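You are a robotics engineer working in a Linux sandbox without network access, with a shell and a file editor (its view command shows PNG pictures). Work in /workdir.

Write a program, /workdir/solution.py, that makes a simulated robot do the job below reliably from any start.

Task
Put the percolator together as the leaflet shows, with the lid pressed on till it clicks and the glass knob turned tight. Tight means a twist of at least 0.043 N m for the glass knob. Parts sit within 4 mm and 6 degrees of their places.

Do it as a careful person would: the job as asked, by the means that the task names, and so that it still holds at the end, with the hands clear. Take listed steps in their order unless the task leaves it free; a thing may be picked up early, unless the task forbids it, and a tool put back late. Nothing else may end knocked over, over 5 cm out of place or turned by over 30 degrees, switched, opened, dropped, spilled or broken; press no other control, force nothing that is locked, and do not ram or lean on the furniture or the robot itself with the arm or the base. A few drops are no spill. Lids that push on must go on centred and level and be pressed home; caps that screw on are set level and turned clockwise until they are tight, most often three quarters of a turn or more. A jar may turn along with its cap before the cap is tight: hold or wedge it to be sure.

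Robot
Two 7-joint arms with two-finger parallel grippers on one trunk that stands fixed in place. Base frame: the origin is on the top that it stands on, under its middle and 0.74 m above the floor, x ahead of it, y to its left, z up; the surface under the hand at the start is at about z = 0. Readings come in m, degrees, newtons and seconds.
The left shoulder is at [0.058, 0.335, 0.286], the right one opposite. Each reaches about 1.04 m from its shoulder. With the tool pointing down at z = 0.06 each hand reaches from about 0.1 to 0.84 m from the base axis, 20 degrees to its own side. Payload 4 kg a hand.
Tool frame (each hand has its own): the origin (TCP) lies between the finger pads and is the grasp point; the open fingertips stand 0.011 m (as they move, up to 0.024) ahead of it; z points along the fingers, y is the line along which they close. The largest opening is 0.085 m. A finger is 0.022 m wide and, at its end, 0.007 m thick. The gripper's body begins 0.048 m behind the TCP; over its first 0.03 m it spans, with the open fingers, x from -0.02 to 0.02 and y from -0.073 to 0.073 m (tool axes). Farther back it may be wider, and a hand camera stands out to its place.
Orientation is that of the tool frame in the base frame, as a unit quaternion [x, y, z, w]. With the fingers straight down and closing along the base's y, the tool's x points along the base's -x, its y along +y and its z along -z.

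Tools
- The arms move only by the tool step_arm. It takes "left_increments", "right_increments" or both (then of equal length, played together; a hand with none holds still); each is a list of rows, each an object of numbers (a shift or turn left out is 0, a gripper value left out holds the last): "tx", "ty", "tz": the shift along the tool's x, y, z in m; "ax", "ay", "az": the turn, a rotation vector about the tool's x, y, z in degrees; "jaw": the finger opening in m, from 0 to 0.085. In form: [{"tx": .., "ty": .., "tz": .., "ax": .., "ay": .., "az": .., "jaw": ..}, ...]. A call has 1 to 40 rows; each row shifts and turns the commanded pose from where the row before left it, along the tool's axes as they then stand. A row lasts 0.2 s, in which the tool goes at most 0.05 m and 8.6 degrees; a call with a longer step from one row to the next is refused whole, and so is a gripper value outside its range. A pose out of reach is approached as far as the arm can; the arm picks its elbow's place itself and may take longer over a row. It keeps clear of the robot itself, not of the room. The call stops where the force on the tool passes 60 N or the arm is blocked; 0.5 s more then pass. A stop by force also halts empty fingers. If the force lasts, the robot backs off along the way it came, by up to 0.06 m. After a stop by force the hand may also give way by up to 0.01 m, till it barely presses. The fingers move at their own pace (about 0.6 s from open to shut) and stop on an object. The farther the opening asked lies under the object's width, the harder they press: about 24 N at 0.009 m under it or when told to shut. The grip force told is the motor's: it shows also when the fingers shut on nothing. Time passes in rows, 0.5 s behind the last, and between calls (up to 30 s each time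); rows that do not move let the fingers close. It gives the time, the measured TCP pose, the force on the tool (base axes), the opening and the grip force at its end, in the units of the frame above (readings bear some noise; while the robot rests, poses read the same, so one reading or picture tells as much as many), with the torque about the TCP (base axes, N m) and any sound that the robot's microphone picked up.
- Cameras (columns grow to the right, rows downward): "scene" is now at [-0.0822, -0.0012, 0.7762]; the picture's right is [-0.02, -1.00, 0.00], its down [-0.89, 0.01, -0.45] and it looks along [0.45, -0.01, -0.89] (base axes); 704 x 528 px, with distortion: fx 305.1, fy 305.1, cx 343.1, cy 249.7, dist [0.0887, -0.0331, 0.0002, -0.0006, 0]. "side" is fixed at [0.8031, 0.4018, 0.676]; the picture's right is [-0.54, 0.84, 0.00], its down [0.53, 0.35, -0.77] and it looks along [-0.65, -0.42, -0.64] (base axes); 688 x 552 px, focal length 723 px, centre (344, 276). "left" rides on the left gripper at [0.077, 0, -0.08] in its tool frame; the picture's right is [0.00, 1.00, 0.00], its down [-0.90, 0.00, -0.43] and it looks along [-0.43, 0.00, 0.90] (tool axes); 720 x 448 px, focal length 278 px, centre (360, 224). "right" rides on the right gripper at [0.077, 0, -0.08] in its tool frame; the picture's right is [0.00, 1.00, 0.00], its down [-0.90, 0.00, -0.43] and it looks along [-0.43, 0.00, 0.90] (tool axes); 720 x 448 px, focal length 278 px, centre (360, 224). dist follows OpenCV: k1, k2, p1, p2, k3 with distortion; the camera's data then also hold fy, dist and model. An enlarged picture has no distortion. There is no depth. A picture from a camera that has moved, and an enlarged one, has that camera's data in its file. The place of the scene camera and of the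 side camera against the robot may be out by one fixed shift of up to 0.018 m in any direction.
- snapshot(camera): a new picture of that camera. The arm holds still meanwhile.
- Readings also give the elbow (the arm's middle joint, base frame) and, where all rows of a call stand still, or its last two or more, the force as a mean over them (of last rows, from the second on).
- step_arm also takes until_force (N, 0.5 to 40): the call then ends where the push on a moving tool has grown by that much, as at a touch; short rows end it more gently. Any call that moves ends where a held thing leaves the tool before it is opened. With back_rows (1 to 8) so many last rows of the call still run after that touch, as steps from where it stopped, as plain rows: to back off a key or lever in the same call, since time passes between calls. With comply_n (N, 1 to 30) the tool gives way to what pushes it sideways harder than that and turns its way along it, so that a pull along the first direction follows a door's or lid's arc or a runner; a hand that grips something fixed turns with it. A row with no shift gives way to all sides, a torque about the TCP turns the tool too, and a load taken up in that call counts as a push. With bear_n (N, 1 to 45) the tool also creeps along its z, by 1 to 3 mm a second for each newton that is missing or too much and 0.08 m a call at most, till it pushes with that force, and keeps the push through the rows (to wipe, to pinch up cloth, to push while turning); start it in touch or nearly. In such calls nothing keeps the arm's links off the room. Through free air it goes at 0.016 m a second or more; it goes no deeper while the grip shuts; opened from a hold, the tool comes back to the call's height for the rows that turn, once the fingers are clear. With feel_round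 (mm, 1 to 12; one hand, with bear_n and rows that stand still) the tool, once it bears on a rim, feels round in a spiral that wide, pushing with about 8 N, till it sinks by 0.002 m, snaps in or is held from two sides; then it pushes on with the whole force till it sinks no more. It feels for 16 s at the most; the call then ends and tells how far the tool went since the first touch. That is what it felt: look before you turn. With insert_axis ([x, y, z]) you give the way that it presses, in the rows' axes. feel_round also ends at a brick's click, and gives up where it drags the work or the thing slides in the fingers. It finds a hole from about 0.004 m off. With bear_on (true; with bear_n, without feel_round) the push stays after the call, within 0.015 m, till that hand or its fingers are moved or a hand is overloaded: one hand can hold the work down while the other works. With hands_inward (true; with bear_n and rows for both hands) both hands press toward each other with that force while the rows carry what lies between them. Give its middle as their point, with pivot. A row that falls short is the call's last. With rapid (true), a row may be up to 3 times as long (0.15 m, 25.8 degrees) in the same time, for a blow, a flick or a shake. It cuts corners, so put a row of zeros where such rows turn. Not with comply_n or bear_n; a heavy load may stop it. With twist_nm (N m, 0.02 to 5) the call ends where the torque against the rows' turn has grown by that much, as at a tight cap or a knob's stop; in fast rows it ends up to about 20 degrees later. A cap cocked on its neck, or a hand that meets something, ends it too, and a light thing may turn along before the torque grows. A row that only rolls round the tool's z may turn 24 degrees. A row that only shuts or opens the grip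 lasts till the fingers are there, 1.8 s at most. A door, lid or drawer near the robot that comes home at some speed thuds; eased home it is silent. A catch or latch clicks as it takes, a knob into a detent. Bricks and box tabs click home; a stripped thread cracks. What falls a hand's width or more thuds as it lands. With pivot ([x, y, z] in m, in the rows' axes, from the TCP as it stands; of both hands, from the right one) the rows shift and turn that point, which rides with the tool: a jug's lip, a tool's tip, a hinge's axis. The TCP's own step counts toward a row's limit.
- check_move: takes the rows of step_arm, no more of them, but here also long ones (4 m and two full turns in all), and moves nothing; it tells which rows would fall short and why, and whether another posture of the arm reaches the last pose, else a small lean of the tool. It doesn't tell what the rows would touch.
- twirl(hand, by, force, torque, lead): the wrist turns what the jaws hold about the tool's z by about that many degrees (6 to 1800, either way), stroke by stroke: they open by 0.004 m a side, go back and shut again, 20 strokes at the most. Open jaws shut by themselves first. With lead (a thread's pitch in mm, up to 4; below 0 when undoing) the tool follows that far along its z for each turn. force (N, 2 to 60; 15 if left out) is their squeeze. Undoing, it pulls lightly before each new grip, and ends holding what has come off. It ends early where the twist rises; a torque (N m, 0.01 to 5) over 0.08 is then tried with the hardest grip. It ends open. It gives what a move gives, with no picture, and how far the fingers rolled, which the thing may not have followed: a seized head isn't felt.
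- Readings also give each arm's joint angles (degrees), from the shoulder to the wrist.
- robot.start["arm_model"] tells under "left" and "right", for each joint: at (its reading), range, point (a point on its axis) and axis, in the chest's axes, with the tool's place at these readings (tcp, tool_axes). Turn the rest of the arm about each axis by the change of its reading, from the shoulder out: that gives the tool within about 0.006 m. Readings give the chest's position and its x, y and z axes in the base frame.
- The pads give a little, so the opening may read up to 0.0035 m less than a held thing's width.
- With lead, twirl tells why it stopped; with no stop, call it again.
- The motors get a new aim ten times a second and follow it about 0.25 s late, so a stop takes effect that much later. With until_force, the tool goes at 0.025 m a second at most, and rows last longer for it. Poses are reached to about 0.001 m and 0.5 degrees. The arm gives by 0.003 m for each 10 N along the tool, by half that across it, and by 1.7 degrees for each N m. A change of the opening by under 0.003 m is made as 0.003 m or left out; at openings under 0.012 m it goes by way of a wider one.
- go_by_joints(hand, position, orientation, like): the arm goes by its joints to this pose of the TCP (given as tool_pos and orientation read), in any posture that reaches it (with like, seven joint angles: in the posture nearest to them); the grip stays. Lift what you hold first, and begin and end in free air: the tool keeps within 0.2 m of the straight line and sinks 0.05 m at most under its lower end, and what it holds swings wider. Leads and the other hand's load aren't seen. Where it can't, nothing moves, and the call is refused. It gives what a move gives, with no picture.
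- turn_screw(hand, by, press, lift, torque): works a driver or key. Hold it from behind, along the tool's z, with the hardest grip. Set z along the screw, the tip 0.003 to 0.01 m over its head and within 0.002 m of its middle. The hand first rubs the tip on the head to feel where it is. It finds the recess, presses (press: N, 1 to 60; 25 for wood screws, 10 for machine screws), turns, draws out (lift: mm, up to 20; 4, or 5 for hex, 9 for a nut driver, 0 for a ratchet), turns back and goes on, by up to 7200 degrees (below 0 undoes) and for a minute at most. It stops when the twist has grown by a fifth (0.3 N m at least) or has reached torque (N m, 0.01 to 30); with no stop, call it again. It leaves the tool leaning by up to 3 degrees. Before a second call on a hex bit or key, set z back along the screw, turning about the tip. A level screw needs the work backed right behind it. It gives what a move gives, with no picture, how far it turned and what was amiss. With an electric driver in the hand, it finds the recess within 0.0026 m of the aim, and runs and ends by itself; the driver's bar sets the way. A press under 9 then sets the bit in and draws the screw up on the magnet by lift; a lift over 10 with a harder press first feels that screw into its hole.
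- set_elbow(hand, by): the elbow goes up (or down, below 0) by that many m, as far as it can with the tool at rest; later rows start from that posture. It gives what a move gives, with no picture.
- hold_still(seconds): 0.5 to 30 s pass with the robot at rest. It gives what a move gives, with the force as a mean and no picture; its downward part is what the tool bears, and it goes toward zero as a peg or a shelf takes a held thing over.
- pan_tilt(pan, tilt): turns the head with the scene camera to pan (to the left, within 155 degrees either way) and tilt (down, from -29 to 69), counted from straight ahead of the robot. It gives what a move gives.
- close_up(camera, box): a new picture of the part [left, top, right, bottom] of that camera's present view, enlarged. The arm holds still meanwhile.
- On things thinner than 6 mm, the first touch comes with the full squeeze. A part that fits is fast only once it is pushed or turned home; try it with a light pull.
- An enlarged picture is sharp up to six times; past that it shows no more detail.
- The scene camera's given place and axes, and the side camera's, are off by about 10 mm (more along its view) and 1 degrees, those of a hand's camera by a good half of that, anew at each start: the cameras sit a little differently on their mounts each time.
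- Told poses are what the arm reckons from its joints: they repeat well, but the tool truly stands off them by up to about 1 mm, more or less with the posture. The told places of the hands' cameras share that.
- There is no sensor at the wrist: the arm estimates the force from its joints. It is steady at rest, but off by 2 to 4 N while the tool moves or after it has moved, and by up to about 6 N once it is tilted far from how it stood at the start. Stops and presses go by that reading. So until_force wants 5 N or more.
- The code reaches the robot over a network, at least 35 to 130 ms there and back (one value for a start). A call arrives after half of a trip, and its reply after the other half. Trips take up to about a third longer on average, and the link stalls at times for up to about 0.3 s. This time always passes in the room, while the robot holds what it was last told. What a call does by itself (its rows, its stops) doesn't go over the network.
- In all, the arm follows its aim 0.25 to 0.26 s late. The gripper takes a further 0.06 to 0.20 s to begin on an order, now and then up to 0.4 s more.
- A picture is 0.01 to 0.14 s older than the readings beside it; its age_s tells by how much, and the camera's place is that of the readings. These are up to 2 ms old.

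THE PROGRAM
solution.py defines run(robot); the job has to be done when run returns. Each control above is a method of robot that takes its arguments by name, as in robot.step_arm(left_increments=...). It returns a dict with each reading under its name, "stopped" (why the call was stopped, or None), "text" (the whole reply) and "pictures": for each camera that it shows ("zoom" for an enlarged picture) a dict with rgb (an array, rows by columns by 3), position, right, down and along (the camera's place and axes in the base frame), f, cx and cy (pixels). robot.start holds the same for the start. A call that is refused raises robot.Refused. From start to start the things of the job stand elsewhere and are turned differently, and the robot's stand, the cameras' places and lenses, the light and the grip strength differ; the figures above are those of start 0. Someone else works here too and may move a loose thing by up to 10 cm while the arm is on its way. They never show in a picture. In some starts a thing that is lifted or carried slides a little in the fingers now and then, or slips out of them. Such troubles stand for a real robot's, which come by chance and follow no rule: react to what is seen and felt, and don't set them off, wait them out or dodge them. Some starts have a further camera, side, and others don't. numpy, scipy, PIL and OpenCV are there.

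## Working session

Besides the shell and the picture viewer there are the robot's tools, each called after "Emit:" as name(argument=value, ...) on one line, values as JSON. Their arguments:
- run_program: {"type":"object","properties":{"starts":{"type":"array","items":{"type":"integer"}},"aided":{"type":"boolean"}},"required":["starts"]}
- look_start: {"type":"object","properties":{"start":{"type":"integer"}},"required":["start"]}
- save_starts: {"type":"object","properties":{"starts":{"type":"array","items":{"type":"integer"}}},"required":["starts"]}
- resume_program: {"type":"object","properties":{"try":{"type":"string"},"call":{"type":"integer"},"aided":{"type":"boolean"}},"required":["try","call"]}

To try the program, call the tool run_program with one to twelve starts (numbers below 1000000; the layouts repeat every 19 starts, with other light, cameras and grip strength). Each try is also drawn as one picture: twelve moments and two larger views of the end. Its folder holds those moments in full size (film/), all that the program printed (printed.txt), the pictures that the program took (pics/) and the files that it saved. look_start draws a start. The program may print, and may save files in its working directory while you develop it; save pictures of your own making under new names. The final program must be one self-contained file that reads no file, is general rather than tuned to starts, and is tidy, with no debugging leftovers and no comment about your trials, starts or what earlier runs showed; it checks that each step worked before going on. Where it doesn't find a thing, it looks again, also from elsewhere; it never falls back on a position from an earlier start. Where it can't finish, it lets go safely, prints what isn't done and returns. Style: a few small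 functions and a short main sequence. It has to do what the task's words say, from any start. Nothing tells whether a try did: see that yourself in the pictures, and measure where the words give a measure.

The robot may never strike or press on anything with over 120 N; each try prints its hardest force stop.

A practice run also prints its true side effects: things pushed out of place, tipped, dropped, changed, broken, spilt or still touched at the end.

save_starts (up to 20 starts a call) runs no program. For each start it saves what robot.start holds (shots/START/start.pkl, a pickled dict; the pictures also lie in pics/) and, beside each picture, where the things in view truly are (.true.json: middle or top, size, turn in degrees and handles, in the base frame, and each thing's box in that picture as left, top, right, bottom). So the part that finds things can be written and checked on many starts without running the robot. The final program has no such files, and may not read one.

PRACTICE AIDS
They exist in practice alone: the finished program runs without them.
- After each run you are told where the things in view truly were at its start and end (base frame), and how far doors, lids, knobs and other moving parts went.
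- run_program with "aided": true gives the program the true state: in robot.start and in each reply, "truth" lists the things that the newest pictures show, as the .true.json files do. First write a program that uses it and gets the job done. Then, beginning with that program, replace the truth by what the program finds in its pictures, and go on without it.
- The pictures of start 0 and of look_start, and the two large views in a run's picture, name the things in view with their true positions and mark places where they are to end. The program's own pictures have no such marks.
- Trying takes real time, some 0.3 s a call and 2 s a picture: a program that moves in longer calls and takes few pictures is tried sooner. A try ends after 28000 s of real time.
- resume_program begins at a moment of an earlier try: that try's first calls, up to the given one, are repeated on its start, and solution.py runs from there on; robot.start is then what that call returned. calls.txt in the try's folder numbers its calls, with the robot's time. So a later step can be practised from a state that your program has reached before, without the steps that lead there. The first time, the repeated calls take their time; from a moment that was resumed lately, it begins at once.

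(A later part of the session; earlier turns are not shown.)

```bash
cd /workdir && ls src dev && wc -l src/* && cat src/a_shapes.py src/b_vision.py
```

```text
dev:
build.sh
cal0.py
cal1.py
ed.py
fk.py
hb.py
hooks.py
lib.py
mkset.py
prof.py
prof2.py
sabotage.py
sets.py
t1.py
t_blob.py
t_blob2.py
t_blob3.py
t_cal.py
t_closer.py
t_coil.py
t_crop.py
t_cue.py
t_cue2.py
t_fit.py
t_h.py
t_halo.py
t_k.py
t_leaf.py
t_lying.py
t_mc.py
t_places.py
t_plan.py
t_scene.py
t_seen.py
t_show.py
t_size.py
t_small.py
t_spot.py
t_spr.py
t_spr2.py
t_yaw.py
v1.py
x0.py
x1.py
x2.py

src:
a_shapes.py
b_vision.py
c_search.py
d_arm.py
e_plan.py
f_task.py
  223 src/a_shapes.py
  220 src/b_vision.py
  154 src/c_search.py
  187 src/d_arm.py
  172 src/e_plan.py
  403 src/f_task.py
 1359 total
"""Puts the percolator together: pump stem, spring, basket, filter disc, spreader plate, lid, glass knob.

Every part is a body of revolution. It is found by laying its outline over the edges in the pictures,
and the same shapes tell where the hands have room. Lengths are in m and angles in degrees.
"""
from collections import namedtuple
from contextlib import suppress
from copy import copy
from functools import lru_cache, partial
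from itertools import pairwise, product

import cv2
import numpy as np
from numpy.linalg import inv, norm
from scipy.optimize import least_squares
from scipy.spatial import KDTree
from scipy.spatial.transform import Rotation

# ---------------------------------------------------------------- shapes

# Half sections as (radius, height) in mm, counterclockwise.
SECTIONS = {
    'pot': [(0, 0), (56, 0), (52.55, 129), (49.55, 129), (52.5, 4), (0, 4)],
    'stem': [(0, 0), (27.1, 0), (24.1, 7), (4.4, 13.5), (4.4, 41), (7.5, 41), (7.5, 44), (4.4, 44), (4.4, 138),
             (3.5, 142), (2.6, 142), (2.6, 120), (0, 120)],
    'tip': [(2.6, 0), (4.3, 0), (4.4, 8), (3.5, 12), (2.6, 12)],
    'spring': [(5.1, 0), (6.6, 0), (6.7, 3.5), (6.75, 7.1), (6.75, 10.6), (6.7, 14.2), (6.6, 17.7), (5.1, 17.7)],
    'basket': [(5.3, 0), (41, 0), (41.3, 47.4), (42.5, 50), (39.9, 50), (38.5, 4), (6.7, 4), (6.7, 49), (5.5, 49)],
    'filter': [(7.8, 0), (36.1, 0), (36.1, 2), (10.7, 2), (10.7, 16), (7.8, 16)],
    'spreader': [(5.5, 0), (43.1, 0), (43.1, 2), (8.6, 2), (8.6, 14), (5.9, 14)],
    'lid': [(11.3, 15), (45.8, 7), (45.8, 0), (48, 0), (49.4, 7), (53.7, 7), (53.7, 9), (14.9, 18), (14.9, 28),
            (11.3, 28)],
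    'knob': [(7, 0), (10.2, 0), (10.4, 8), (16.4, 8), (16.4, 24.2), (12, 31.2), (0, 31.2), (0, 28), (7, 24.2)],
}
# Chains of lines in mm, each with its radius: the pot's spout and handle, and the leaflet's sheet, which faces its -x.
WIRES = {
    'fittings': [(0, [(-51, 16, 129), (-74, 0, 129), (-51, -16, 129)]),
                 (7, [(56, 0, 110), (86, 0, 110), (96, 0, 103), (99, 0, 88), (99, 0, 66), (88, 0, 34)])],
    'leaflet': [(0, [(-96, -210, 3), (-96, 210, 3), (57, 210, 265), (57, -210, 265), (-96, -210, 3)])],
}
# The tilts at which a part can lie on the table.
RESTS = {'stem': [0, 99], 'spring': [0, 90], 'basket': [0, 88, 180], 'filter': [0, 152, 180], 'spreader': [0, 161, 180],
         'lid': [0, 154, 180], 'knob': [0, 90, 122, 180]}
UP = np.array([0., 0., 1.])
STAR = np.vstack([np.eye(3), -np.eye(3)])


def unit(v):
    return v / (norm(v, axis=-1, keepdims=True) + 1e-12)


def pose(place=(0, 0, 0), yaw=0., pitch=0., roll=0.):
    matrix = np.eye(4)
    for axis, turn in ((2, yaw), (1, pitch), (0, roll)):
        if turn:
            matrix = matrix @ nudge(np.radians(turn) * np.eye(6)[3 + axis])
    matrix[:3, 3] = place
    return matrix


def nudge(change):
    """The pose for a shift (m) and a rotation vector (radians)."""
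    matrix = np.eye(4)
    matrix[:3, :3], matrix[:3, 3] = cv2.Rodrigues(np.array(change[3:], float))[0], change[:3]
    return matrix


def carry(matrix, points):
    return np.asarray(points) @ matrix[:3, :3].T + matrix[:3, 3]


def heading(v):
    return np.degrees(np.arctan2(v[1], v[0]))


def wrap(degrees):
    return (degrees + 180) % 360 - 180


def angle(a, b):
    return np.degrees(np.arccos(np.clip(unit(a) @ unit(b), -1, 1)))


def along(corners, gap):
    """Points on a chain of straight lines, and the lines' directions there."""
    rows = [np.r_[a + t * (b - a), unit(b - a)] for a, b in pairwise(corners)
            for n in [int(norm(b - a) / gap) + 1] for t in (np.arange(n) + .5) / n]
    return np.hsplit(np.array(rows), 2)


def ring(radius, height, count):
    a = np.linspace(0, 2 * np.pi, count, endpoint=False)
    return np.c_[radius * np.cos(a), radius * np.sin(a), height + 0 * a], np.c_[-np.sin(a), np.cos(a), 0 * a]


@lru_cache
def distance_table(name):
    """Signed distance to the section at 4 cells a mm, by height (from -50 mm) and radius."""
    solid = np.zeros((1000, 800), np.uint8)
    for side in (1, -1):
        corners = (np.array(SECTIONS[name]) * [side, 1] + [100, 50]) * 4
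        cv2.fillPoly(solid, [np.round(corners * 16).astype(np.int32)], 1, shift=4)
    table = cv2.distanceTransform(1 - solid, cv2.DIST_L2, 5) - cv2.distanceTransform(solid, cv2.DIST_L2, 5)
    return (table[:, 400:] + 1) / 4000


@lru_cache
def shape(name):
    """A thing's section and wires, in m."""
    return (np.reshape(SECTIONS.get(name, []), (-1, 2)) / 1000,
            [(radius / 1000, np.array(corners) / 1000) for radius, corners in WIRES.get(name, [])])


@lru_cache
def skin(name):
    """Points all over a thing's surface."""
    section, wires = shape(name)
    if name == 'leaflet':
        side = along(np.vstack([wires[0][1][1:3], (0.096, 0, 0.003)]) * [1, 0, 1], 0.012)[0]
        return np.vstack([side + [0, y, 0] for y in np.linspace(-0.21, 0.21, 36)])
    if wires:
        return np.vstack([along(corners, 0.004)[0] + radius * way for radius, corners in wires for way in STAR])
    steps = along(np.vstack([section, section[0]]), 0.008)[0]
    return np.vstack([ring(r, h, int(r / 0.001) + 6)[0] for r, h in np.vstack([section, steps])])


class Thing:
    """A named shape at a pose. Its z is its axis, from the middle of its foot upward."""

    def __init__(self, name, at=np.eye(4), match=0.):
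        self.name, self.at, self.match = name, at, match
        self.section, self.wires = shape(name)
        extent = [*self.section] + [(norm(corner[:2]), corner[2]) for _, corners in self.wires for corner in corners]
        self.radius, self.height = np.max(extent, 0)
        self.size = np.hypot(self.radius, self.height / 2)
        self.foot, self.axis = at[:3, 3], at[:3, 2]
        self.middle, self.top = self.foot + self.axis * self.height / 2, self.foot + self.axis * self.height
        self.tilt = angle(self.axis, UP)

    def moved(self, by):
        return Thing(self.name, by @ self.at, self.match)

    def points(self):
        return carry(self.at, skin(self.name))

    def pieces(self):
        """Convex sets of points that together make up the thing."""
        rings = [ring(r, h, 24)[0] for r, h in self.section]
        pieces = [np.vstack(pair) for pair in pairwise(rings)]
        pieces += [np.vstack(corners + 1.3 * radius * STAR[:, None]) for radius, corners in self.wires]
        return [carry(self.at, piece) for piece in pieces]

    def distance(self, points):
        local = carry(inv(self.at), points)
        row, column = (local[..., 2] + 0.05) * 4000, np.hypot(local[..., 0], local[..., 1]) * 4000
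        i, j = np.clip(row, 0, 999), np.minimum(column, 399)
        return distance_table(self.name)[(i + .5).astype(int), (j + .5).astype(int)] + np.hypot(row - i, column - j) / 4000

    def outline(self, eye, gap):
        """Points and directions, in the thing's own frame, of its edges as seen from the eye."""
        eye, glass, lines = carry(inv(self.at), eye), self.name == 'knob', []
        for radius, corners in self.wires:
            points, ways = along(corners, gap / 2)
            lines += [(points + side * unit(np.cross(ways, eye - points)), ways) for side in {radius, -radius}]
        for (r0, h0), (r, h), (r1, h1) in zip(np.roll(self.section, 1, 0), self.section, np.roll(self.section, -1, 0)):
            if r > 0 and (glass or (r - r0) * (h1 - h) > (h - h0) * (r1 - r)):
                points, ways = ring(r, h, int(2 * np.pi * (r + 0.2 * self.size) / gap))
                out, up = points[:, :2] @ eye[:2] / r - r, eye[2] - h
                facing = (out * (h - h0) > up * (r - r0)) | (out * (h1 - h) > up * (r1 - r))
                lines.append((points[facing], ways[facing]))
            if abs(h1 - h) > 0.003 and r + r1 > 0 and (glass or h1 > h):
                cosine = (r + (r1 - r) / (h1 - h) * (eye[2] - h)) / norm(eye[:2])
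                for side in (1, -1) if abs(cosine) < 1 else ():
                    turn = pose(yaw=heading(eye) + side * np.degrees(np.arccos(cosine)))
                    lines.append(along(carry(turn, [(r, 0, h), (r1, 0, h1)]), gap))
        points, ways = map(np.vstack, zip(*lines))
        shown = ~hidden(points, eye, [Thing(self.name)], 2 * self.size)
        return points[shown], ways[shown]


def lying(name, middle, yaw, tilt):
    """A thing with its middle here, tilted toward the yaw."""
    return Thing(name, pose(middle, yaw, tilt) @ pose(-Thing(name).middle))


def hidden(points, eye, solids, depth=0.16):
    """Which of the points the solids hide from the eye."""
    opaque = [solid for solid in solids if len(solid.section) and solid.name != 'knob']
    if not opaque:
        return np.zeros(len(points), bool)
    rays = points[:, None] + unit(eye - points)[:, None] * np.arange(0.0008, depth, 0.001)[:, None]
    return np.any([solid.distance(rays).min(1) < 0 for solid in opaque], 0)


def fingertip(opening):
    """How far the fingertips stand ahead of the tool's origin."""
    return 0.024 - 9 * (opening / 2 - 0.005) ** 2


class Hand:
    """The gripper, its camera and the wrist as boxes, mirrored in the tool's y."""

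    def __init__(self, at, opening):
        self.at = at
        g, t = 500 * opening, 1000 * fingertip(opening)
        self.boxes = np.array([
            [(-11, g, t - 38), (11, g + 7, t)], [(-8, g, t - 40), (8, g + 14, t - 7)],
            [(-19, g, t - 54), (19, g + 19, t - 40)], [(-19, 6, -48), (19, g + 33, t - 52)],
            [(-20, -9, -80), (20, 73, -48)], [(-40, -9, -150), (40, 62, -78)], [(-48, -9, -330), (48, 48, -150)],
            [(-56, -9, -125), (-30, 17, -85)], [(30, -9, -120), (98, 20, -84)], [(30, -9, -205), (85, 46, -150)]]) / 1000

    def distance(self, points):
        local = carry(inv(self.at), points)[..., None, :]
        local[..., 1] = abs(local[..., 1])
        return np.maximum(self.boxes[:, 0] - local, local - self.boxes[:, 1]).max(-1).min(-1)

    def pieces(self):
        corners = np.array([list(product(*box.T)) for box in self.boxes])
        return carry(self.at, np.vstack([corners, corners * [1, -1, 1]]))

    def lowest(self):
        """The height of the lowest corner behind the fingers."""
        return self.pieces().reshape(2, -1, 8, 3)[:, 2:, :, 2].min()


# ---------------------------------------------------------------- seeing

FAINT = 1.5e-4  # squared contrast at which an edge counts half
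STRONG = 2e-3  # the same for edges as strong as those of bright wire
ROUGH = 1e-4  # how far a thing's radius may differ from its shape's


class View:
    """A picture and the place of its camera, put right by the mount's known error."""

    def __init__(self, picture, mount=np.eye(4)):
        self.told = pose(picture['position'])
        self.told[:3, :3] = Rotation.from_matrix(np.c_[picture['right'], picture['down'], picture['along']]).as_matrix()
        self.to_camera = inv(self.told @ mount)
        self.eye = (self.told @ mount)[:3, 3]
        self.f, self.centre = float(picture['f']), np.array([picture['cx'], picture['cy']]) - 0.5
        self.image = np.sqrt(picture['rgb'].astype(np.float32) / 255 + 0.02)
        self.open, self.fields, self.gain = np.zeros(self.image.shape[:2], np.uint8), {}, 1
        self.open[4:-4, 4:-4] = 1

    def cover(self, solids):
        """A copy of the view that takes no notice of where these solids show."""
        view = copy(self)
        view.open = self.open.copy()
        for piece in (piece for solid in solids for piece in solid.pieces()):
            if carry(self.to_camera, piece)[:, 2].min() > 0.01:
                hull = cv2.convexHull(self.project(piece).astype(np.int32))
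                cv2.fillConvexPoly(view.open, hull, 0)
                cv2.polylines(view.open, [hull], True, 0, 5)
        return view

    def suited(self, name):
        """A copy of the view in which the faint edges of the glass knob count as much as those of other things."""
        view = copy(self)
        view.gain = 3 if name == 'knob' else 1
        return view

    def project(self, points):
        local = carry(self.to_camera, points)
        return local[..., :2] / np.maximum(local[..., 2:], 0.01) * self.f + self.centre

    def pixel(self, point):
        """The size of a pixel at that point."""
        return max(carry(self.to_camera, point)[2], 0.01) / self.f

    def shows(self, points):
        column, row = np.clip(self.project(points), 0, np.array(self.open.shape[::-1]) - 1).astype(int).T
        return self.open[row, column] > 0

    def normals(self, points, ways):
        return unit(self.project(points + 1e-4 * ways) - self.project(points))[:, ::-1] * [1, -1]

    def field(self, blur):
        """Squared contrast, with the edge's direction as a doubled angle, and the same squashed to 0..1."""
        key = blur, gain = round(max(blur, 1) * 2) / 2, self.gain
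        if key not in self.fields:
            if len(self.fields) > 1:
                del self.fields[next(iter(self.fields))]
            smooth = cv2.GaussianBlur(self.image, (0, 0), blur)
            smooth += 1.5 * (smooth - smooth.mean(2, keepdims=True))
            x, y = (cv2.Sobel(smooth, -1, *way, scale=gain * blur / 8) for way in ((1, 0), (0, 1)))
            field = np.dstack([(x * x - y * y).sum(2), (2 * x * y).sum(2)])
            self.fields[key] = field, field / (norm(field, axis=2, keepdims=True) + FAINT)
        return self.fields[key]

    def edges(self, points, ways, reach):
        """For each point the edge next to it: its pixel, its normal, its strength (0..1) and its doubt in pixels."""
        size = self.pixel(points.mean(0))
        span, normals = max(reach / size, 1.5), self.normals(points, ways)
        steps = np.linspace(-span, span, 41)
        pixels = self.project(points)[:, None] + normals[:, None] * steps[:, None]
        field = self.field(max(span / 8, 0.00015 / size))[0]
        across = (cv2.remap(field, pixels.astype(np.float32), None, cv2.INTER_CUBIC) * doubled(normals)[:, None]).sum(2)
        peak = (across[:, 1:-1] > across[:, :-2]) & (across[:, 1:-1] >= across[:, 2:])
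        contrast = np.sqrt(np.maximum(across[:, 1:-1], 0)) * peak
        best = (contrast / (contrast + 0.03) * np.exp(-1.5 * (steps[1:-1] / span) ** 2)).argmax(1)
        rows = np.arange(len(points))
        squared = contrast[rows, best] ** 2
        return pixels[rows, best + 1], normals, squared / (squared + FAINT), np.full(len(points), span / 3)

    def sample(self, image, weights, points, shifts):
        """For each shift, the weighted sum of the image's values at the points."""
        points, sums = np.float32(carry(self.to_camera, points)), []
        for moves in np.array_split(np.float32(shifts @ self.to_camera[:3, :3].T), len(shifts) // 5000 + 1):
            x, y, z = (points[:, k] + moves[:, k, None] for k in range(3))
            column, row = (self.f * u / np.maximum(z, 0.01) + c for u, c in zip((x, y), self.centre.tolist()))
            sums.append(cv2.remap(image, column, row, cv2.INTER_LINEAR).reshape(len(moves), -1) @ np.float32(weights))
        return np.concatenate(sums)

    def agreement(self, points, ways, grain, shifts=np.zeros((1, 3))):
        """For each shift, how well the picture's edges run along these lines: about 0 by chance, 1 at best."""
        field = self.field(grain / self.pixel(points.mean(0)))[1] * self.open[..., None]
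        return self.sample(field, doubled(self.normals(points, ways)).ravel() / len(points), points, shifts)

    def marks(self, thing, solids=()):
        """The part of a thing's outline that is in plain view, and its share of what the solids leave free."""
        points, ways = thing.outline(self.eye, thing.size / 22)
        placed = carry(thing.at, points)
        due = ~hidden(placed, self.eye, solids)
        shown = due & self.shows(placed)
        return points[shown], ways[shown], shown.sum() / max(due.sum(), 1)

    def enclosure(self, coil, shifts):
        """For each shift, the agreement of a coil's rings, the outermost above all, less the strong edges just outside it."""
        points, ways = coil.outline(self.eye, coil.size / 10)
        points, rings, ways = carry(coil.at, points), abs(ways[:, 2]) < 0.5, ways @ coil.at[:3, :3].T
        pixels, size = np.float32(self.project(points)), self.pixel(coil.middle)
        hull = cv2.convexHull(pixels)
        rim = np.array([cv2.pointPolygonTest(hull, pixel, True) for pixel in pixels.tolist()]) < 1e-4 / size
        out = unit(np.cross(ways, self.eye - points))
        out *= np.sign(((points - coil.middle) * out).sum(1, keepdims=True))
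        outside = np.vstack([(points + gap * out)[rim] for gap in (0.0006, 0.0012)])
        contrast = norm(self.field(0.00015 / size)[0], axis=2) * self.open
        score = self.sample(contrast / (contrast + STRONG), np.full(len(outside), -0.7 / len(outside)), outside, shifts)
        for weight, some in ((0.7, rim), (0.35, ~rim)):
            if (some := some & rings & self.shows(points)).any():
                score += weight * self.agreement(points[some], ways[some], 0.00015, shifts)
        return score

    def evidence(self, thing, solids):
        """The agreement of those of a thing's edges that the solids alone would not show."""
        others = [carry(solid.at, solid.outline(self.eye, 0.001)[0]) for solid in solids]
        others = np.vstack([points[~hidden(points, self.eye, solids)] for points in others])
        points, ways, _ = self.marks(thing, solids)
        points, ways = carry(thing.at, points), ways @ thing.at[:3, :3].T
        own = KDTree(self.project(others)).query(self.project(points))[0] * self.pixel(thing.middle) > 0.0013
        return self.agreement(points[own], ways[own], 0.0003)[0] if own.any() else 0


def doubled(normals):
    return np.c_[normals[:, 0] ** 2 - normals[:, 1] ** 2, 2 * normals[:, 0] * normals[:, 1]]


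def fit(thing, views, slack, reach, span=0., solids=(), frame=np.eye(4)):
    """The thing, drawn onto the edges within reach of its outline, with how well it then matches them.

    The slack (three shifts in mm, three turns in degrees) is given in the frame's axes and holds the change back.
    A second edge close by can trap the outline, so the fit also starts from the best shifts within the span.
    """
    seen = [(view.suited(thing.name), *view.marks(thing, solids)) for view in views]
    seen = [sight for sight in seen if len(sight[1]) > 15]
    if not seen:
        return Thing(thing.name, thing.at)
    frame = np.c_[frame[:, :3], [*thing.middle, 1]]
    slack = np.r_[np.divide(slack[:3], 1000), np.radians(slack[3:]), ROUGH / thing.radius]
    local = inv(frame) @ thing.at
    if thing.name == 'spring' and views[-1].pixel(thing.middle) < 0.00025 and not solids:
        return fit_coil(thing, views, slack, max(span, 0.003), frame)

    def outlines(change):
        at, swell = frame @ nudge((change * slack)[:6]) @ local, change[6] * slack[6]
        return at, [(view, carry(at, points + swell * (points - UP * thing.height / 2)), ways @ at[:3, :3].T)
                    for view, points, ways, _ in seen]

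    def across(change, normals):
        return (np.vstack([view.project(points) for view, points, _ in outlines(change)[1]]) * normals).sum(1)

    def drawn(change):
        for near in np.geomspace(max(reach, 0.0006), 0.0006, 4):
            found = [view.edges(points, ways, near) for view, points, ways in outlines(change)[1]]
            pixels, normals, strength, doubt = map(np.concatenate, zip(*found))
            lie = across(change, normals)
            slope = np.array([across(change + step, normals) - lie for step in 1e-3 * np.eye(7)]) * 1e3 / doubt
            miss = (lie - (pixels * normals).sum(1)) / doubt
            for _ in range(6):
                weighted = slope * strength / (1 + miss ** 2) / 4
                step = np.linalg.solve(weighted @ slope.T + np.eye(7), weighted @ miss + change)
                change, miss = change - step, miss - step @ slope
        at, lines = outlines(change)
        return Thing(thing.name, at, scores(lines, 0.0003, np.zeros((1, 3)))[0] * min(1, 2 * max(share for *_, share in seen)))

    starts = np.zeros((1, 3))
    if span:
        steps = [np.linspace(-far, far, 2 * min(int(far / 0.0005), 10) + 1) for far in np.minimum(span, 3 * slack[:3])]
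        shifts = np.stack(np.meshgrid(*steps), -1).reshape(-1, 3)
        met = scores(outlines(np.zeros(7))[1], max(span / 15, 0.0003), shifts @ frame[:3, :3].T, 150) - 8 * norm(shifts, axis=1)
        starts = np.vstack([starts, peaks(shifts, met, 0.0015, 2)[0]])
    fits = [drawn(np.r_[start / slack[:3].clip(1e-9), np.zeros(4)]) for start in starts]
    return max(fits, key=lambda other: other.match - 5 * norm(other.middle - thing.middle))


def fit_coil(thing, views, slack, span, frame):
    """Seen from close by, the spring is full of edges that would draw an outline astray. So all poses near it are tried."""
    ray, steps = unit(thing.middle - views[-1].eye), np.arange(-span, span, 0.00025)
    across = unit(np.cross(ray, thing.axis))
    shifts = np.stack(np.meshgrid(steps, steps, np.arange(-0.008, 0.0085, 0.001)), -1).reshape(-1, 3)
    shifts = shifts @ [across, np.cross(ray, across), ray]
    strange = ((shifts @ frame[:3, :3] / slack[:3]) ** 2).sum(1)
    shifts, strange, fits = shifts[strange < 12], strange[strange < 12], []
    for turn in np.arange(-15, 16, 5) if slack[3:6].any() else [0]:
        turned = thing.moved(frame @ nudge(np.r_[0, 0, 0, np.radians(turn) * np.eye(3)[slack[3:6].argmax()]]) @ inv(frame))
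        met = np.mean([view.enclosure(turned, shifts) for view in views], 0) - 0.015 * strange - 0.004 * abs(turn)
        fits.append(Thing(thing.name, pose(shifts[met.argmax()]) @ turned.at, met.max()))
    return max(fits, key=lambda other: other.match)


def scores(lines, grain, shifts, most=5000):
    """The agreement over several views, at about so many points in each at most."""
    return np.average([view.agreement(points[some], ways[some], grain, shifts) for view, points, ways in lines
                       for some in [slice(None, None, len(points) // most + 1)]], 0, [len(line[1]) for line in lines])


def peaks(shifts, met, gap, count):
    """The best shifts that lie this far apart, and their scores."""
    met, chosen = met.copy(), []
    while len(chosen) < count and met.max() > -1:
        chosen.append((shifts[met.argmax()], met.max()))
        met[norm(shifts - chosen[-1][0], axis=1) < gap] = -1
    return list(zip(*chosen))


def scan(view, thing, shifts, grain):
    """The thing at those of the shifts where its outline meets most edges."""
    points, ways = thing.outline(view.eye, thing.size / 8)
    lines = [(view.suited(thing.name), carry(thing.at, points), ways @ thing.at[:3, :3].T)]
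    shifts = shifts[np.argsort(-scores(lines, grain, shifts, 40))[:max(len(shifts) // 30, 50)]]
    return [Thing(thing.name, pose(shift) @ thing.at, score)
            for shift, score in zip(*peaks(shifts, scores(lines, grain, shifts), 2 * grain, 2))]
```

```bash
cd /workdir && cat src/c_search.py src/d_arm.py
```

```text
def apart(things, gap, count):
    """The best matches, leaving out those that repeat a better one."""
    best = []
    for thing in sorted(things, key=lambda thing: -thing.match):
        if len(best) < count and all(norm(thing.foot - other.foot) + norm(thing.top - other.top) > gap for other in best):
            best.append(thing)
    return best


def rests(name, more={}):
    """The tilts at which a thing can lie still, each with the height of its middle."""
    section = shape(name)[0] - [0, Thing(name).height / 2]
    return [(tilt, (section @ [np.sin(a), -np.cos(a)]).max())
            for tilt in RESTS.get(name, [0]) + more.get(name, []) for a in [np.radians(tilt)]]


def grid(centre, span, step):
    steps = np.arange(-span, span + step / 2, step)
    return np.stack(np.meshgrid(steps + centre[0], steps + centre[1], 0), -1).reshape(-1, 3)


def search(view, name, centre, span, tilts):
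    """Candidates for a thing at one of these rests, within the span round the centre."""
    model = Thing(name)
    grain = max(model.size / 25, view.pixel(np.r_[centre[:2], 0]))
    cells = int(span / (0.1 * view.eye[2])) + 1
    found = []
    for cell, (tilt, height) in product(grid(centre, span - span / cells, 2 * span / cells), tilts):
        if view.shows(grid(cell, span / cells, span / cells / 2) + UP * height).any():
            for yaw in np.linspace(0, 360, int(1.5 * model.size / grain) if 1 < tilt < 179 else 1, endpoint=False):
                thing = lying(name, cell + UP * (0.004 + height), yaw, tilt)
                found += scan(view, thing, grid((0, 0), span / cells, 1.5 * grain), grain)
    return apart(found, 6 * grain, 4)


def from_above(view, centre, span, step):
    """The picture as a map of the plane in which small parts lie, with the map's places and where they are in view."""
    places = grid(centre, span, step) + UP * 0.016
    places = places.reshape(round(len(places) ** .5), -1, 3)
    pixels = view.project(places).astype(np.float32)
    top = cv2.remap(view.image, pixels, None, cv2.INTER_LINEAR, borderMode=cv2.BORDER_REPLICATE)
    return top, places, cv2.remap(view.open, pixels, None, cv2.INTER_NEAREST).astype(np.float32)


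def greenness(image):
    return np.log(image + 0.05) @ np.float32([-0.7, 1, -0.3]) / 0.014


def spots(view, name, centre, span):
    """Places that are greener (the knob) or more glittering (the spring) than all round them, with a weight up to 1."""
    top, places, shown = from_above(view, centre, span + 0.03, 0.001)
    size = Thing(name).size * 1000
    cue = greenness(top) if name == 'knob' else np.sqrt(abs(cv2.cornerMinEigenVal(top.mean(2), 5))) / 0.06
    share = cv2.GaussianBlur(shown, (0, 0), 0.3 * size)
    cue = np.where(share > 0.5, cv2.GaussianBlur(cue * shown, (0, 0), 0.3 * size) / (share + 1e-6), -np.inf)
    around = np.sort([np.roll(cue, step[:2].astype(int), (0, 1)) for step in ring(1.4 * size, 0, 16)[0]], 0)[-2]
    cue = np.where((share > 0.7) & (around > -np.inf), cue - np.maximum(around, -100), 0)
    if name == 'knob':
        cue *= cv2.GaussianBlur(top[..., 1], (0, 0), 0.3 * size) > 0.75 * np.percentile(top[..., 1], 85)
    peaks = (cue == cv2.dilate(cue, np.ones((25, 25)))) & (cue > 0.3)
    return [(min(cue[peaks][k], 1), places[peaks][k]) for k in np.argsort(-cue[peaks])[:3]]


def silhouettes(view, name, spot):
    """For each rest of the knob or the spring, the poses in which it best covers the green or the glitter at the spot."""
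    step = Thing(name).size / 20
    top, _, shown = from_above(view, spot, 40 * step, step)
    closed, opened = (cv2.morphologyEx(top.mean(2), way, np.ones((5, 5))) for way in (cv2.MORPH_CLOSE, cv2.MORPH_OPEN))
    cue = greenness(top) if name == 'knob' else np.sqrt(closed - opened)
    cue = cv2.GaussianBlur(np.where(shown, cue, np.median(cue)), (0, 0), 0.8)

    def covering(thing):
        mask = np.zeros((57, 57), np.float32)
        for piece in thing.pieces():
            shadow = view.eye + (piece - view.eye) * (spot[2] - view.eye[2]) / (piece[:, 2:] - view.eye[2])
            cv2.fillConvexPoly(mask, cv2.convexHull(np.int32(((shadow - spot)[:, :2] / step + 28) * 16)), 1, shift=4)
        _, match, _, (x, y) = cv2.minMaxLoc(cv2.matchTemplate(cue, mask, cv2.TM_CCOEFF_NORMED))
        return Thing(name, pose(((x - 12) * step, (y - 12) * step, 0)) @ thing.at, match)

    for tilt, height in rests(name):
        yaws = range(0, 360 if name == 'knob' else 180, 10) if 1 < tilt < 179 else [0]
        yield from apart([covering(lying(name, (*spot[:2], 0.004 + height), yaw, tilt)) for yaw in yaws], 30 * step, 3)


def outside(spread, place):
    """How far a place lies outside the spread of points that are known to be over the table."""
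    return max(0, -cv2.pointPolygonTest(spread, place[:2], True))


def bare_places(views, spread):
    """Places on the table, each with a cost that grows with the edges round it, the more so outside the spread."""
    def cost(place):
        view = min(views, key=lambda view: norm(view.project(place) - np.array(view.open.shape[::-1]) / 2))
        pixels = np.float32(view.project(grid(place, 0.04, 0.002))[None])
        contrast = np.percentile(norm(cv2.remap(view.field(2)[0], pixels, None, cv2.INTER_LINEAR), axis=2), 98) ** .5
        return 400 * contrast + (200 + 8000 * contrast) * outside(spread, place)

    places = [(cost(place), place) for place in grid((0.65, 0), 0.45, 0.05)]
    return [(price + 30 * norm(place - [0.35, 0, 0]), place) for price, place in places if price < 45]


def refit(thing, views, reach, span):
    """The fit of a thing at rest. Only wide parts can lean on something, and only lying ones have a heading."""
    lean = 3 if thing.size > 0.03 and thing.name != 'pot' else 0
    return fit(thing, views, (5, 5, 5, lean, lean, 10 if 30 < thing.tilt < 150 else 0), reach, span)


def find(view, name, centre, span, fallen=False):
    """Matches for a thing within the span round the centre. The knob and the spring are judged by their silhouettes too."""
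    def fitted(thing):
        return refit(thing, [view], thing.size / 30, thing.size / 8)

    if name in ('knob', 'spring'):
        return [Thing(name, thing.at, weight * rough.match * max(thing.match, 0) ** .5)
                for weight, spot in spots(view, name, centre, span)
                for rough in silhouettes(view, name, spot) for thing in [fitted(rough)]]
    found = [fitted(thing) for thing in search(view, name, centre, span, rests(name)[:None if fallen else 1])]
    lengths = [len(thing.outline(view.eye, thing.size / 22)[0]) for thing in found]
    # A rest that accounts for fewer edges counts less.
    return [Thing(name, thing.at, thing.match * (length / max(lengths)) ** .5) for thing, length in zip(found, lengths)]


def best(things):
    return max(things, key=lambda thing: thing.match, default=None)


def seen(thing):
    """Whether a match is good enough to go by."""
    return thing is not None and thing.match > (0.28 if thing.name == 'spring' else 0.35)


def find_fittings(views, pot, solids, yaw=None):
    """The pot's spout and handle, and with them the way that it is turned. A known yaw holds unless they show clearly."""
    def tried(other):
        thing = Thing('fittings', pose(pot.foot, other))
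        marks = [(view, *view.marks(thing, [pot, *solids])[:2]) for view in views]
        met = sum(view.agreement(carry(thing.at, points), ways @ thing.at[:3, :3].T, 0.002)[0] * len(points)
                  for view, points, ways in marks if len(points))
        return met / (1 + sum(len(mark[1]) for mark in marks)) ** .5 - 2 * (yaw is not None and abs(wrap(other - yaw)) > 25)

    clearness, rough = max((tried(other), other) for other in range(0, 360, 3))
    if clearness < 3 and yaw is not None:
        return Thing('fittings', pose(pot.foot, yaw))
    return fit(Thing('fittings', pose(pot.foot, rough)), views, (0, 0, 0, 0, 0, 3), 0.003, solids=[pot, *solids])


def find_leaflet(wide, views):
    """The leaflet is tried wherever its printed side would face the wide view."""
    found = [thing for yaw in range(-120, 121, 4)
             for thing in scan(wide, Thing('leaflet', pose((0.5, 0, 0), yaw)), grid((0, 0), 0.45, 0.01), 0.006)]
    rough = [fit(thing, [wide], (20, 20, 10, 0, 0, 5), 0.02) for thing in apart(found, 0.05, 6)]
    return best(fit(thing, views, (20, 20, 10, 1, 1, 3), 0.01) for thing in rough)


# ---------------------------------------------------------------- arms

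DOWN = pose(roll=180)
UPPER_ARM, FOREARM, HAND = 0.421, 0.314, 0.31
REACH = 0.71  # from the shoulder to the wrist
CRUISE = 0.22  # height of the tool over the table when it goes about
AT_HOME = [-23, -3, 0, 98, 0, 85, 23]  # the joint angles of a parked arm


class Trouble(Exception):
    """A step did not work."""


class OutOfReach(Trouble):
    """An arm stayed short of where it was sent."""


def tool_pose(place, yaw=0., lean=0., roll=0.):
    """A hand that points down with its camera toward the yaw, and is then leant so that the camera rises."""
    return pose(place, yaw) @ DOWN @ pose(pitch=lean, roll=roll)


def attitude(at):
    """The yaw, lean and roll of a tool pose."""
    return heading(at[:, 0]), 90 - angle(at[:3, 0], UP), heading(-at[2, [2, 1]])


def raised(at, by):
    return pose(UP * by) @ at


def aloft(at, height=CRUISE):
    return raised(at, max(0, height - at[2, 3]))


def gap_between(a, b):
    """How far two poses lie apart, with a degree counted as 2 mm."""
    return norm(a[:3, 3] - b[:3, 3]) + 0.002 * np.degrees(Rotation.from_matrix(a[:3, :3].T @ b[:3, :3]).magnitude())


def rows_through(poses):
    steps = [inv(a) @ b for a, b in pairwise(poses)]
    rows = [np.r_[step[:3, 3], Rotation.from_matrix(step[:3, :3]).as_rotvec(degrees=True)] for step in steps]
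    return [dict(zip(('tx', 'ty', 'tz', 'ax', 'ay', 'az'), row.tolist())) for row in rows]


def room(at, opening, points, held=None):
    """The least distance from the hand, and from what it holds, to any of the points."""
    points = points[norm(points - at[:3, 3] + 0.08 * at[:3, 2], axis=1) < 0.28]
    solids = [Hand(at, opening)] + ([held.moved(at)] if held else [])
    return min(solid.distance(points).min(initial=1) for solid in solids)


def close_up(robot, camera, full, point, radius):
    """An enlarged picture round a point of the camera's full view."""
    size = np.array(full.open.shape[::-1])
    half = np.clip(2 * radius / full.pixel(point) / size[1], 1 / 6, 1) * size / 2
    middle = np.clip(full.project(point), half, size - half)
    return robot.close_up(camera=camera, box=np.r_[middle - half, middle + half].round().tolist())['pictures']['zoom']


class Arm:
    def __init__(self, robot, name, side):
        self.robot, self.name, self.side = robot, name, side
        self.shoulder = np.array([0.058, 0.335 * side, 0.286])
        self.home = tool_pose((0.33, 0.45 * side, 0.37))
        self.mount, self.held, self.clicked = np.eye(4), None, False
        self.tried = []  # grasps and goals that have not got the present part in
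        self.read(robot.start)
        self.first_at, self.first_view = self.at, View(robot.start['pictures'][name])

    def read(self, reply):
        self.at = pose(reply[self.name + '_tool_pos'])
        self.at[:3, :3] = Rotation.from_quat(reply[self.name + '_orientation']).as_matrix()
        self.opening = reply[self.name + '_gripper_width']
        self.joints = np.array(reply[self.name + '_joint angles'])
        self.clicked |= any(sound in line for line in reply['text'].splitlines() if line.startswith('heard')
                            for sound in ('snap', 'click'))

    def wrist(self, at):
        return at[:3, 3] - HAND * at[:3, 2] - self.shoulder

    def strain(self, at):
        """Grows from 0 toward the limits of reach, and is infinite beyond them."""
        wrist = self.wrist(at)
        span, twist = norm(wrist), abs(wrap(heading(at[:, 0]) - heading(wrist)))
        from_other_arm = np.hypot(wrist[0], wrist[1] + 2 * self.shoulder[1])
        low = wrist[2] < -0.02  # Then the elbow swings out to the side, where other furniture may stand.
        if (not 0.27 < span < REACH or wrist[0] < 0.03 or twist > 135 or from_other_arm < 0.19
                or low and self.side * wrist[1] > 0.2):
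            return np.inf
        at_wrist, at_shoulder = (np.degrees(np.arccos((span ** 2 + near ** 2 - far ** 2) / (2 * span * near)))
                                 for near, far in ((FOREARM, UPPER_ARM), (UPPER_ARM, FOREARM)))
        bend = angle(pose(yaw=heading(wrist), pitch=at_wrist + angle(wrist, UP) - 90)[:3, 0], at[:3, 2])
        swing = low * max(0, 54 + at_shoulder - angle(wrist, self.shoulder * [0, 1, 0]))
        return twist / 40 + 300 * max(0, 0.3 - span, span - 0.67) + max(0, bend - 100) + swing if bend < 112 else np.inf

    def way(self, start, goal, stride):
        """The poses from start to goal, turning the way round that the last joint allows."""
        ends = []
        for at, twist in ((start, -self.side * self.joints[6] * (start is self.at)), (goal, 0)):
            (yaw, lean, roll), ahead = attitude(at), heading(self.wrist(at)) + twist
            ends.append(np.r_[at[:3, 3], ahead + wrap(yaw - ahead), lean, roll])
        change = ends[1] - ends[0]
        count = int(max(norm(change[:3]) / stride, abs(change[3:]).sum() / 7)) + 1
        return [tool_pose(stance[:3], *stance[3:]) for stance in np.linspace(*ends, count + 1)]

    def step(self, rows, **options):
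        """Plays the rows, and tells whether they ran to their end."""
        width = self.opening
        for first in range(0, len(rows), 40):
            reply = self.robot.step_arm(**{self.name + '_increments': rows[first:first + 40]}, **options)
            self.read(reply)
            if self.held and (self.opening < width - 0.004 or 'left the tool' in (reply['stopped'] or '')):
                name, self.held, self.tried = self.held.name, None, []
                raise Trouble(f'the {name} left the fingers')
            if reply['stopped']:
                return False
        return True

    def reaches(self, stops):
        """Whether the robot itself holds that the arm can go through these poses."""
        poses = [self.at]
        for stop in stops:
            way = self.way(poses[-1], stop, 0.04)
            poses += [way[len(way) * k // 4] for k in (1, 2, 3)] + [stop]
        return 'fall short' not in self.robot.check_move(**{self.name + '_increments': rows_through(poses)})['text']

    def move(self, goal, stride=0.04, **options):
        return self.step(rows_through(self.way(self.at, goal, stride)), **options)

    def go(self, goal):
        for _ in range(3):
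            if gap_between(self.at, goal) < 0.008:
                return
            if not self.move(goal):
                raise Trouble(f'the {self.name} arm met something')
        if gap_between(self.at, goal) > 0.02:
            raise OutOfReach(f'the {self.name} arm fell short')

    def lower(self, goal):
        """Goes gently to the goal, or till something is touched."""
        if self.move(goal, 0.005, until_force=8) and gap_between(self.at, goal) > 0.012:
            raise OutOfReach(f'the {self.name} arm fell short')

    def travel(self, goal, points):
        """Up, across at the lowest height that is clear of the points, and down."""
        def legs(height):
            return aloft(self.at, height), aloft(goal, height)

        def clearance(height):
            return min([0.025] + [room(at, self.opening, points, self.held) for at in self.way(*legs(height), 0.02)[1:-1]])

        if gap_between(*legs(1)) > 0.02:
            least, *higher = np.arange(np.clip(goal[2, 3], CRUISE, 0.3), 0.45, 0.04)
            heights = [least] + [z for z in higher if all(norm(self.wrist(at)) < REACH for at in legs(z))]
            for at in legs(next((z for z in heights if clearance(z) >= 0.025), 0) or max(heights, key=clearance)):
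                self.go(at)
        self.go(goal)

    def park(self, points):
        """Goes home, and there brings the joints back to the middle of their ranges."""
        with suppress(OutOfReach):
            self.travel(self.home, points)
        if abs(self.joints - AT_HOME).max() > 30:
            self.go(aloft(self.at, 0.35))
            turn = Rotation.from_matrix(self.home[:3, :3]).as_quat().tolist()
            self.read(self.robot.go_by_joints(hand=self.name, position=self.home[:3, 3].tolist(), orientation=turn, like=AT_HOME))

    def jaw(self, opening):
        self.held = None
        self.step([{'jaw': min(opening, 0.085)}])

    def look(self, point, radius):
        """A view round the point, with the hand itself left out."""
        picture = close_up(self.robot, self.name, self.first_view, carry(self.first_at @ inv(self.at), point), radius)
        return View(picture, self.mount).cover([Hand(self.at, self.opening)])

    def check_grip(self):
        """Measures where the held part sits in the fingers, in which it may have slid."""
        part = self.held.moved(self.at)
        view = self.look(part.middle, 1.3 * part.size + 0.008)
        part = fit(part, [view], (1.6, 0.5, 3, 0.5, 2, 0), 0.0015, 0.009, frame=self.at)
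        if part.match > 0.3:
            self.held = part.moved(inv(self.at))
```

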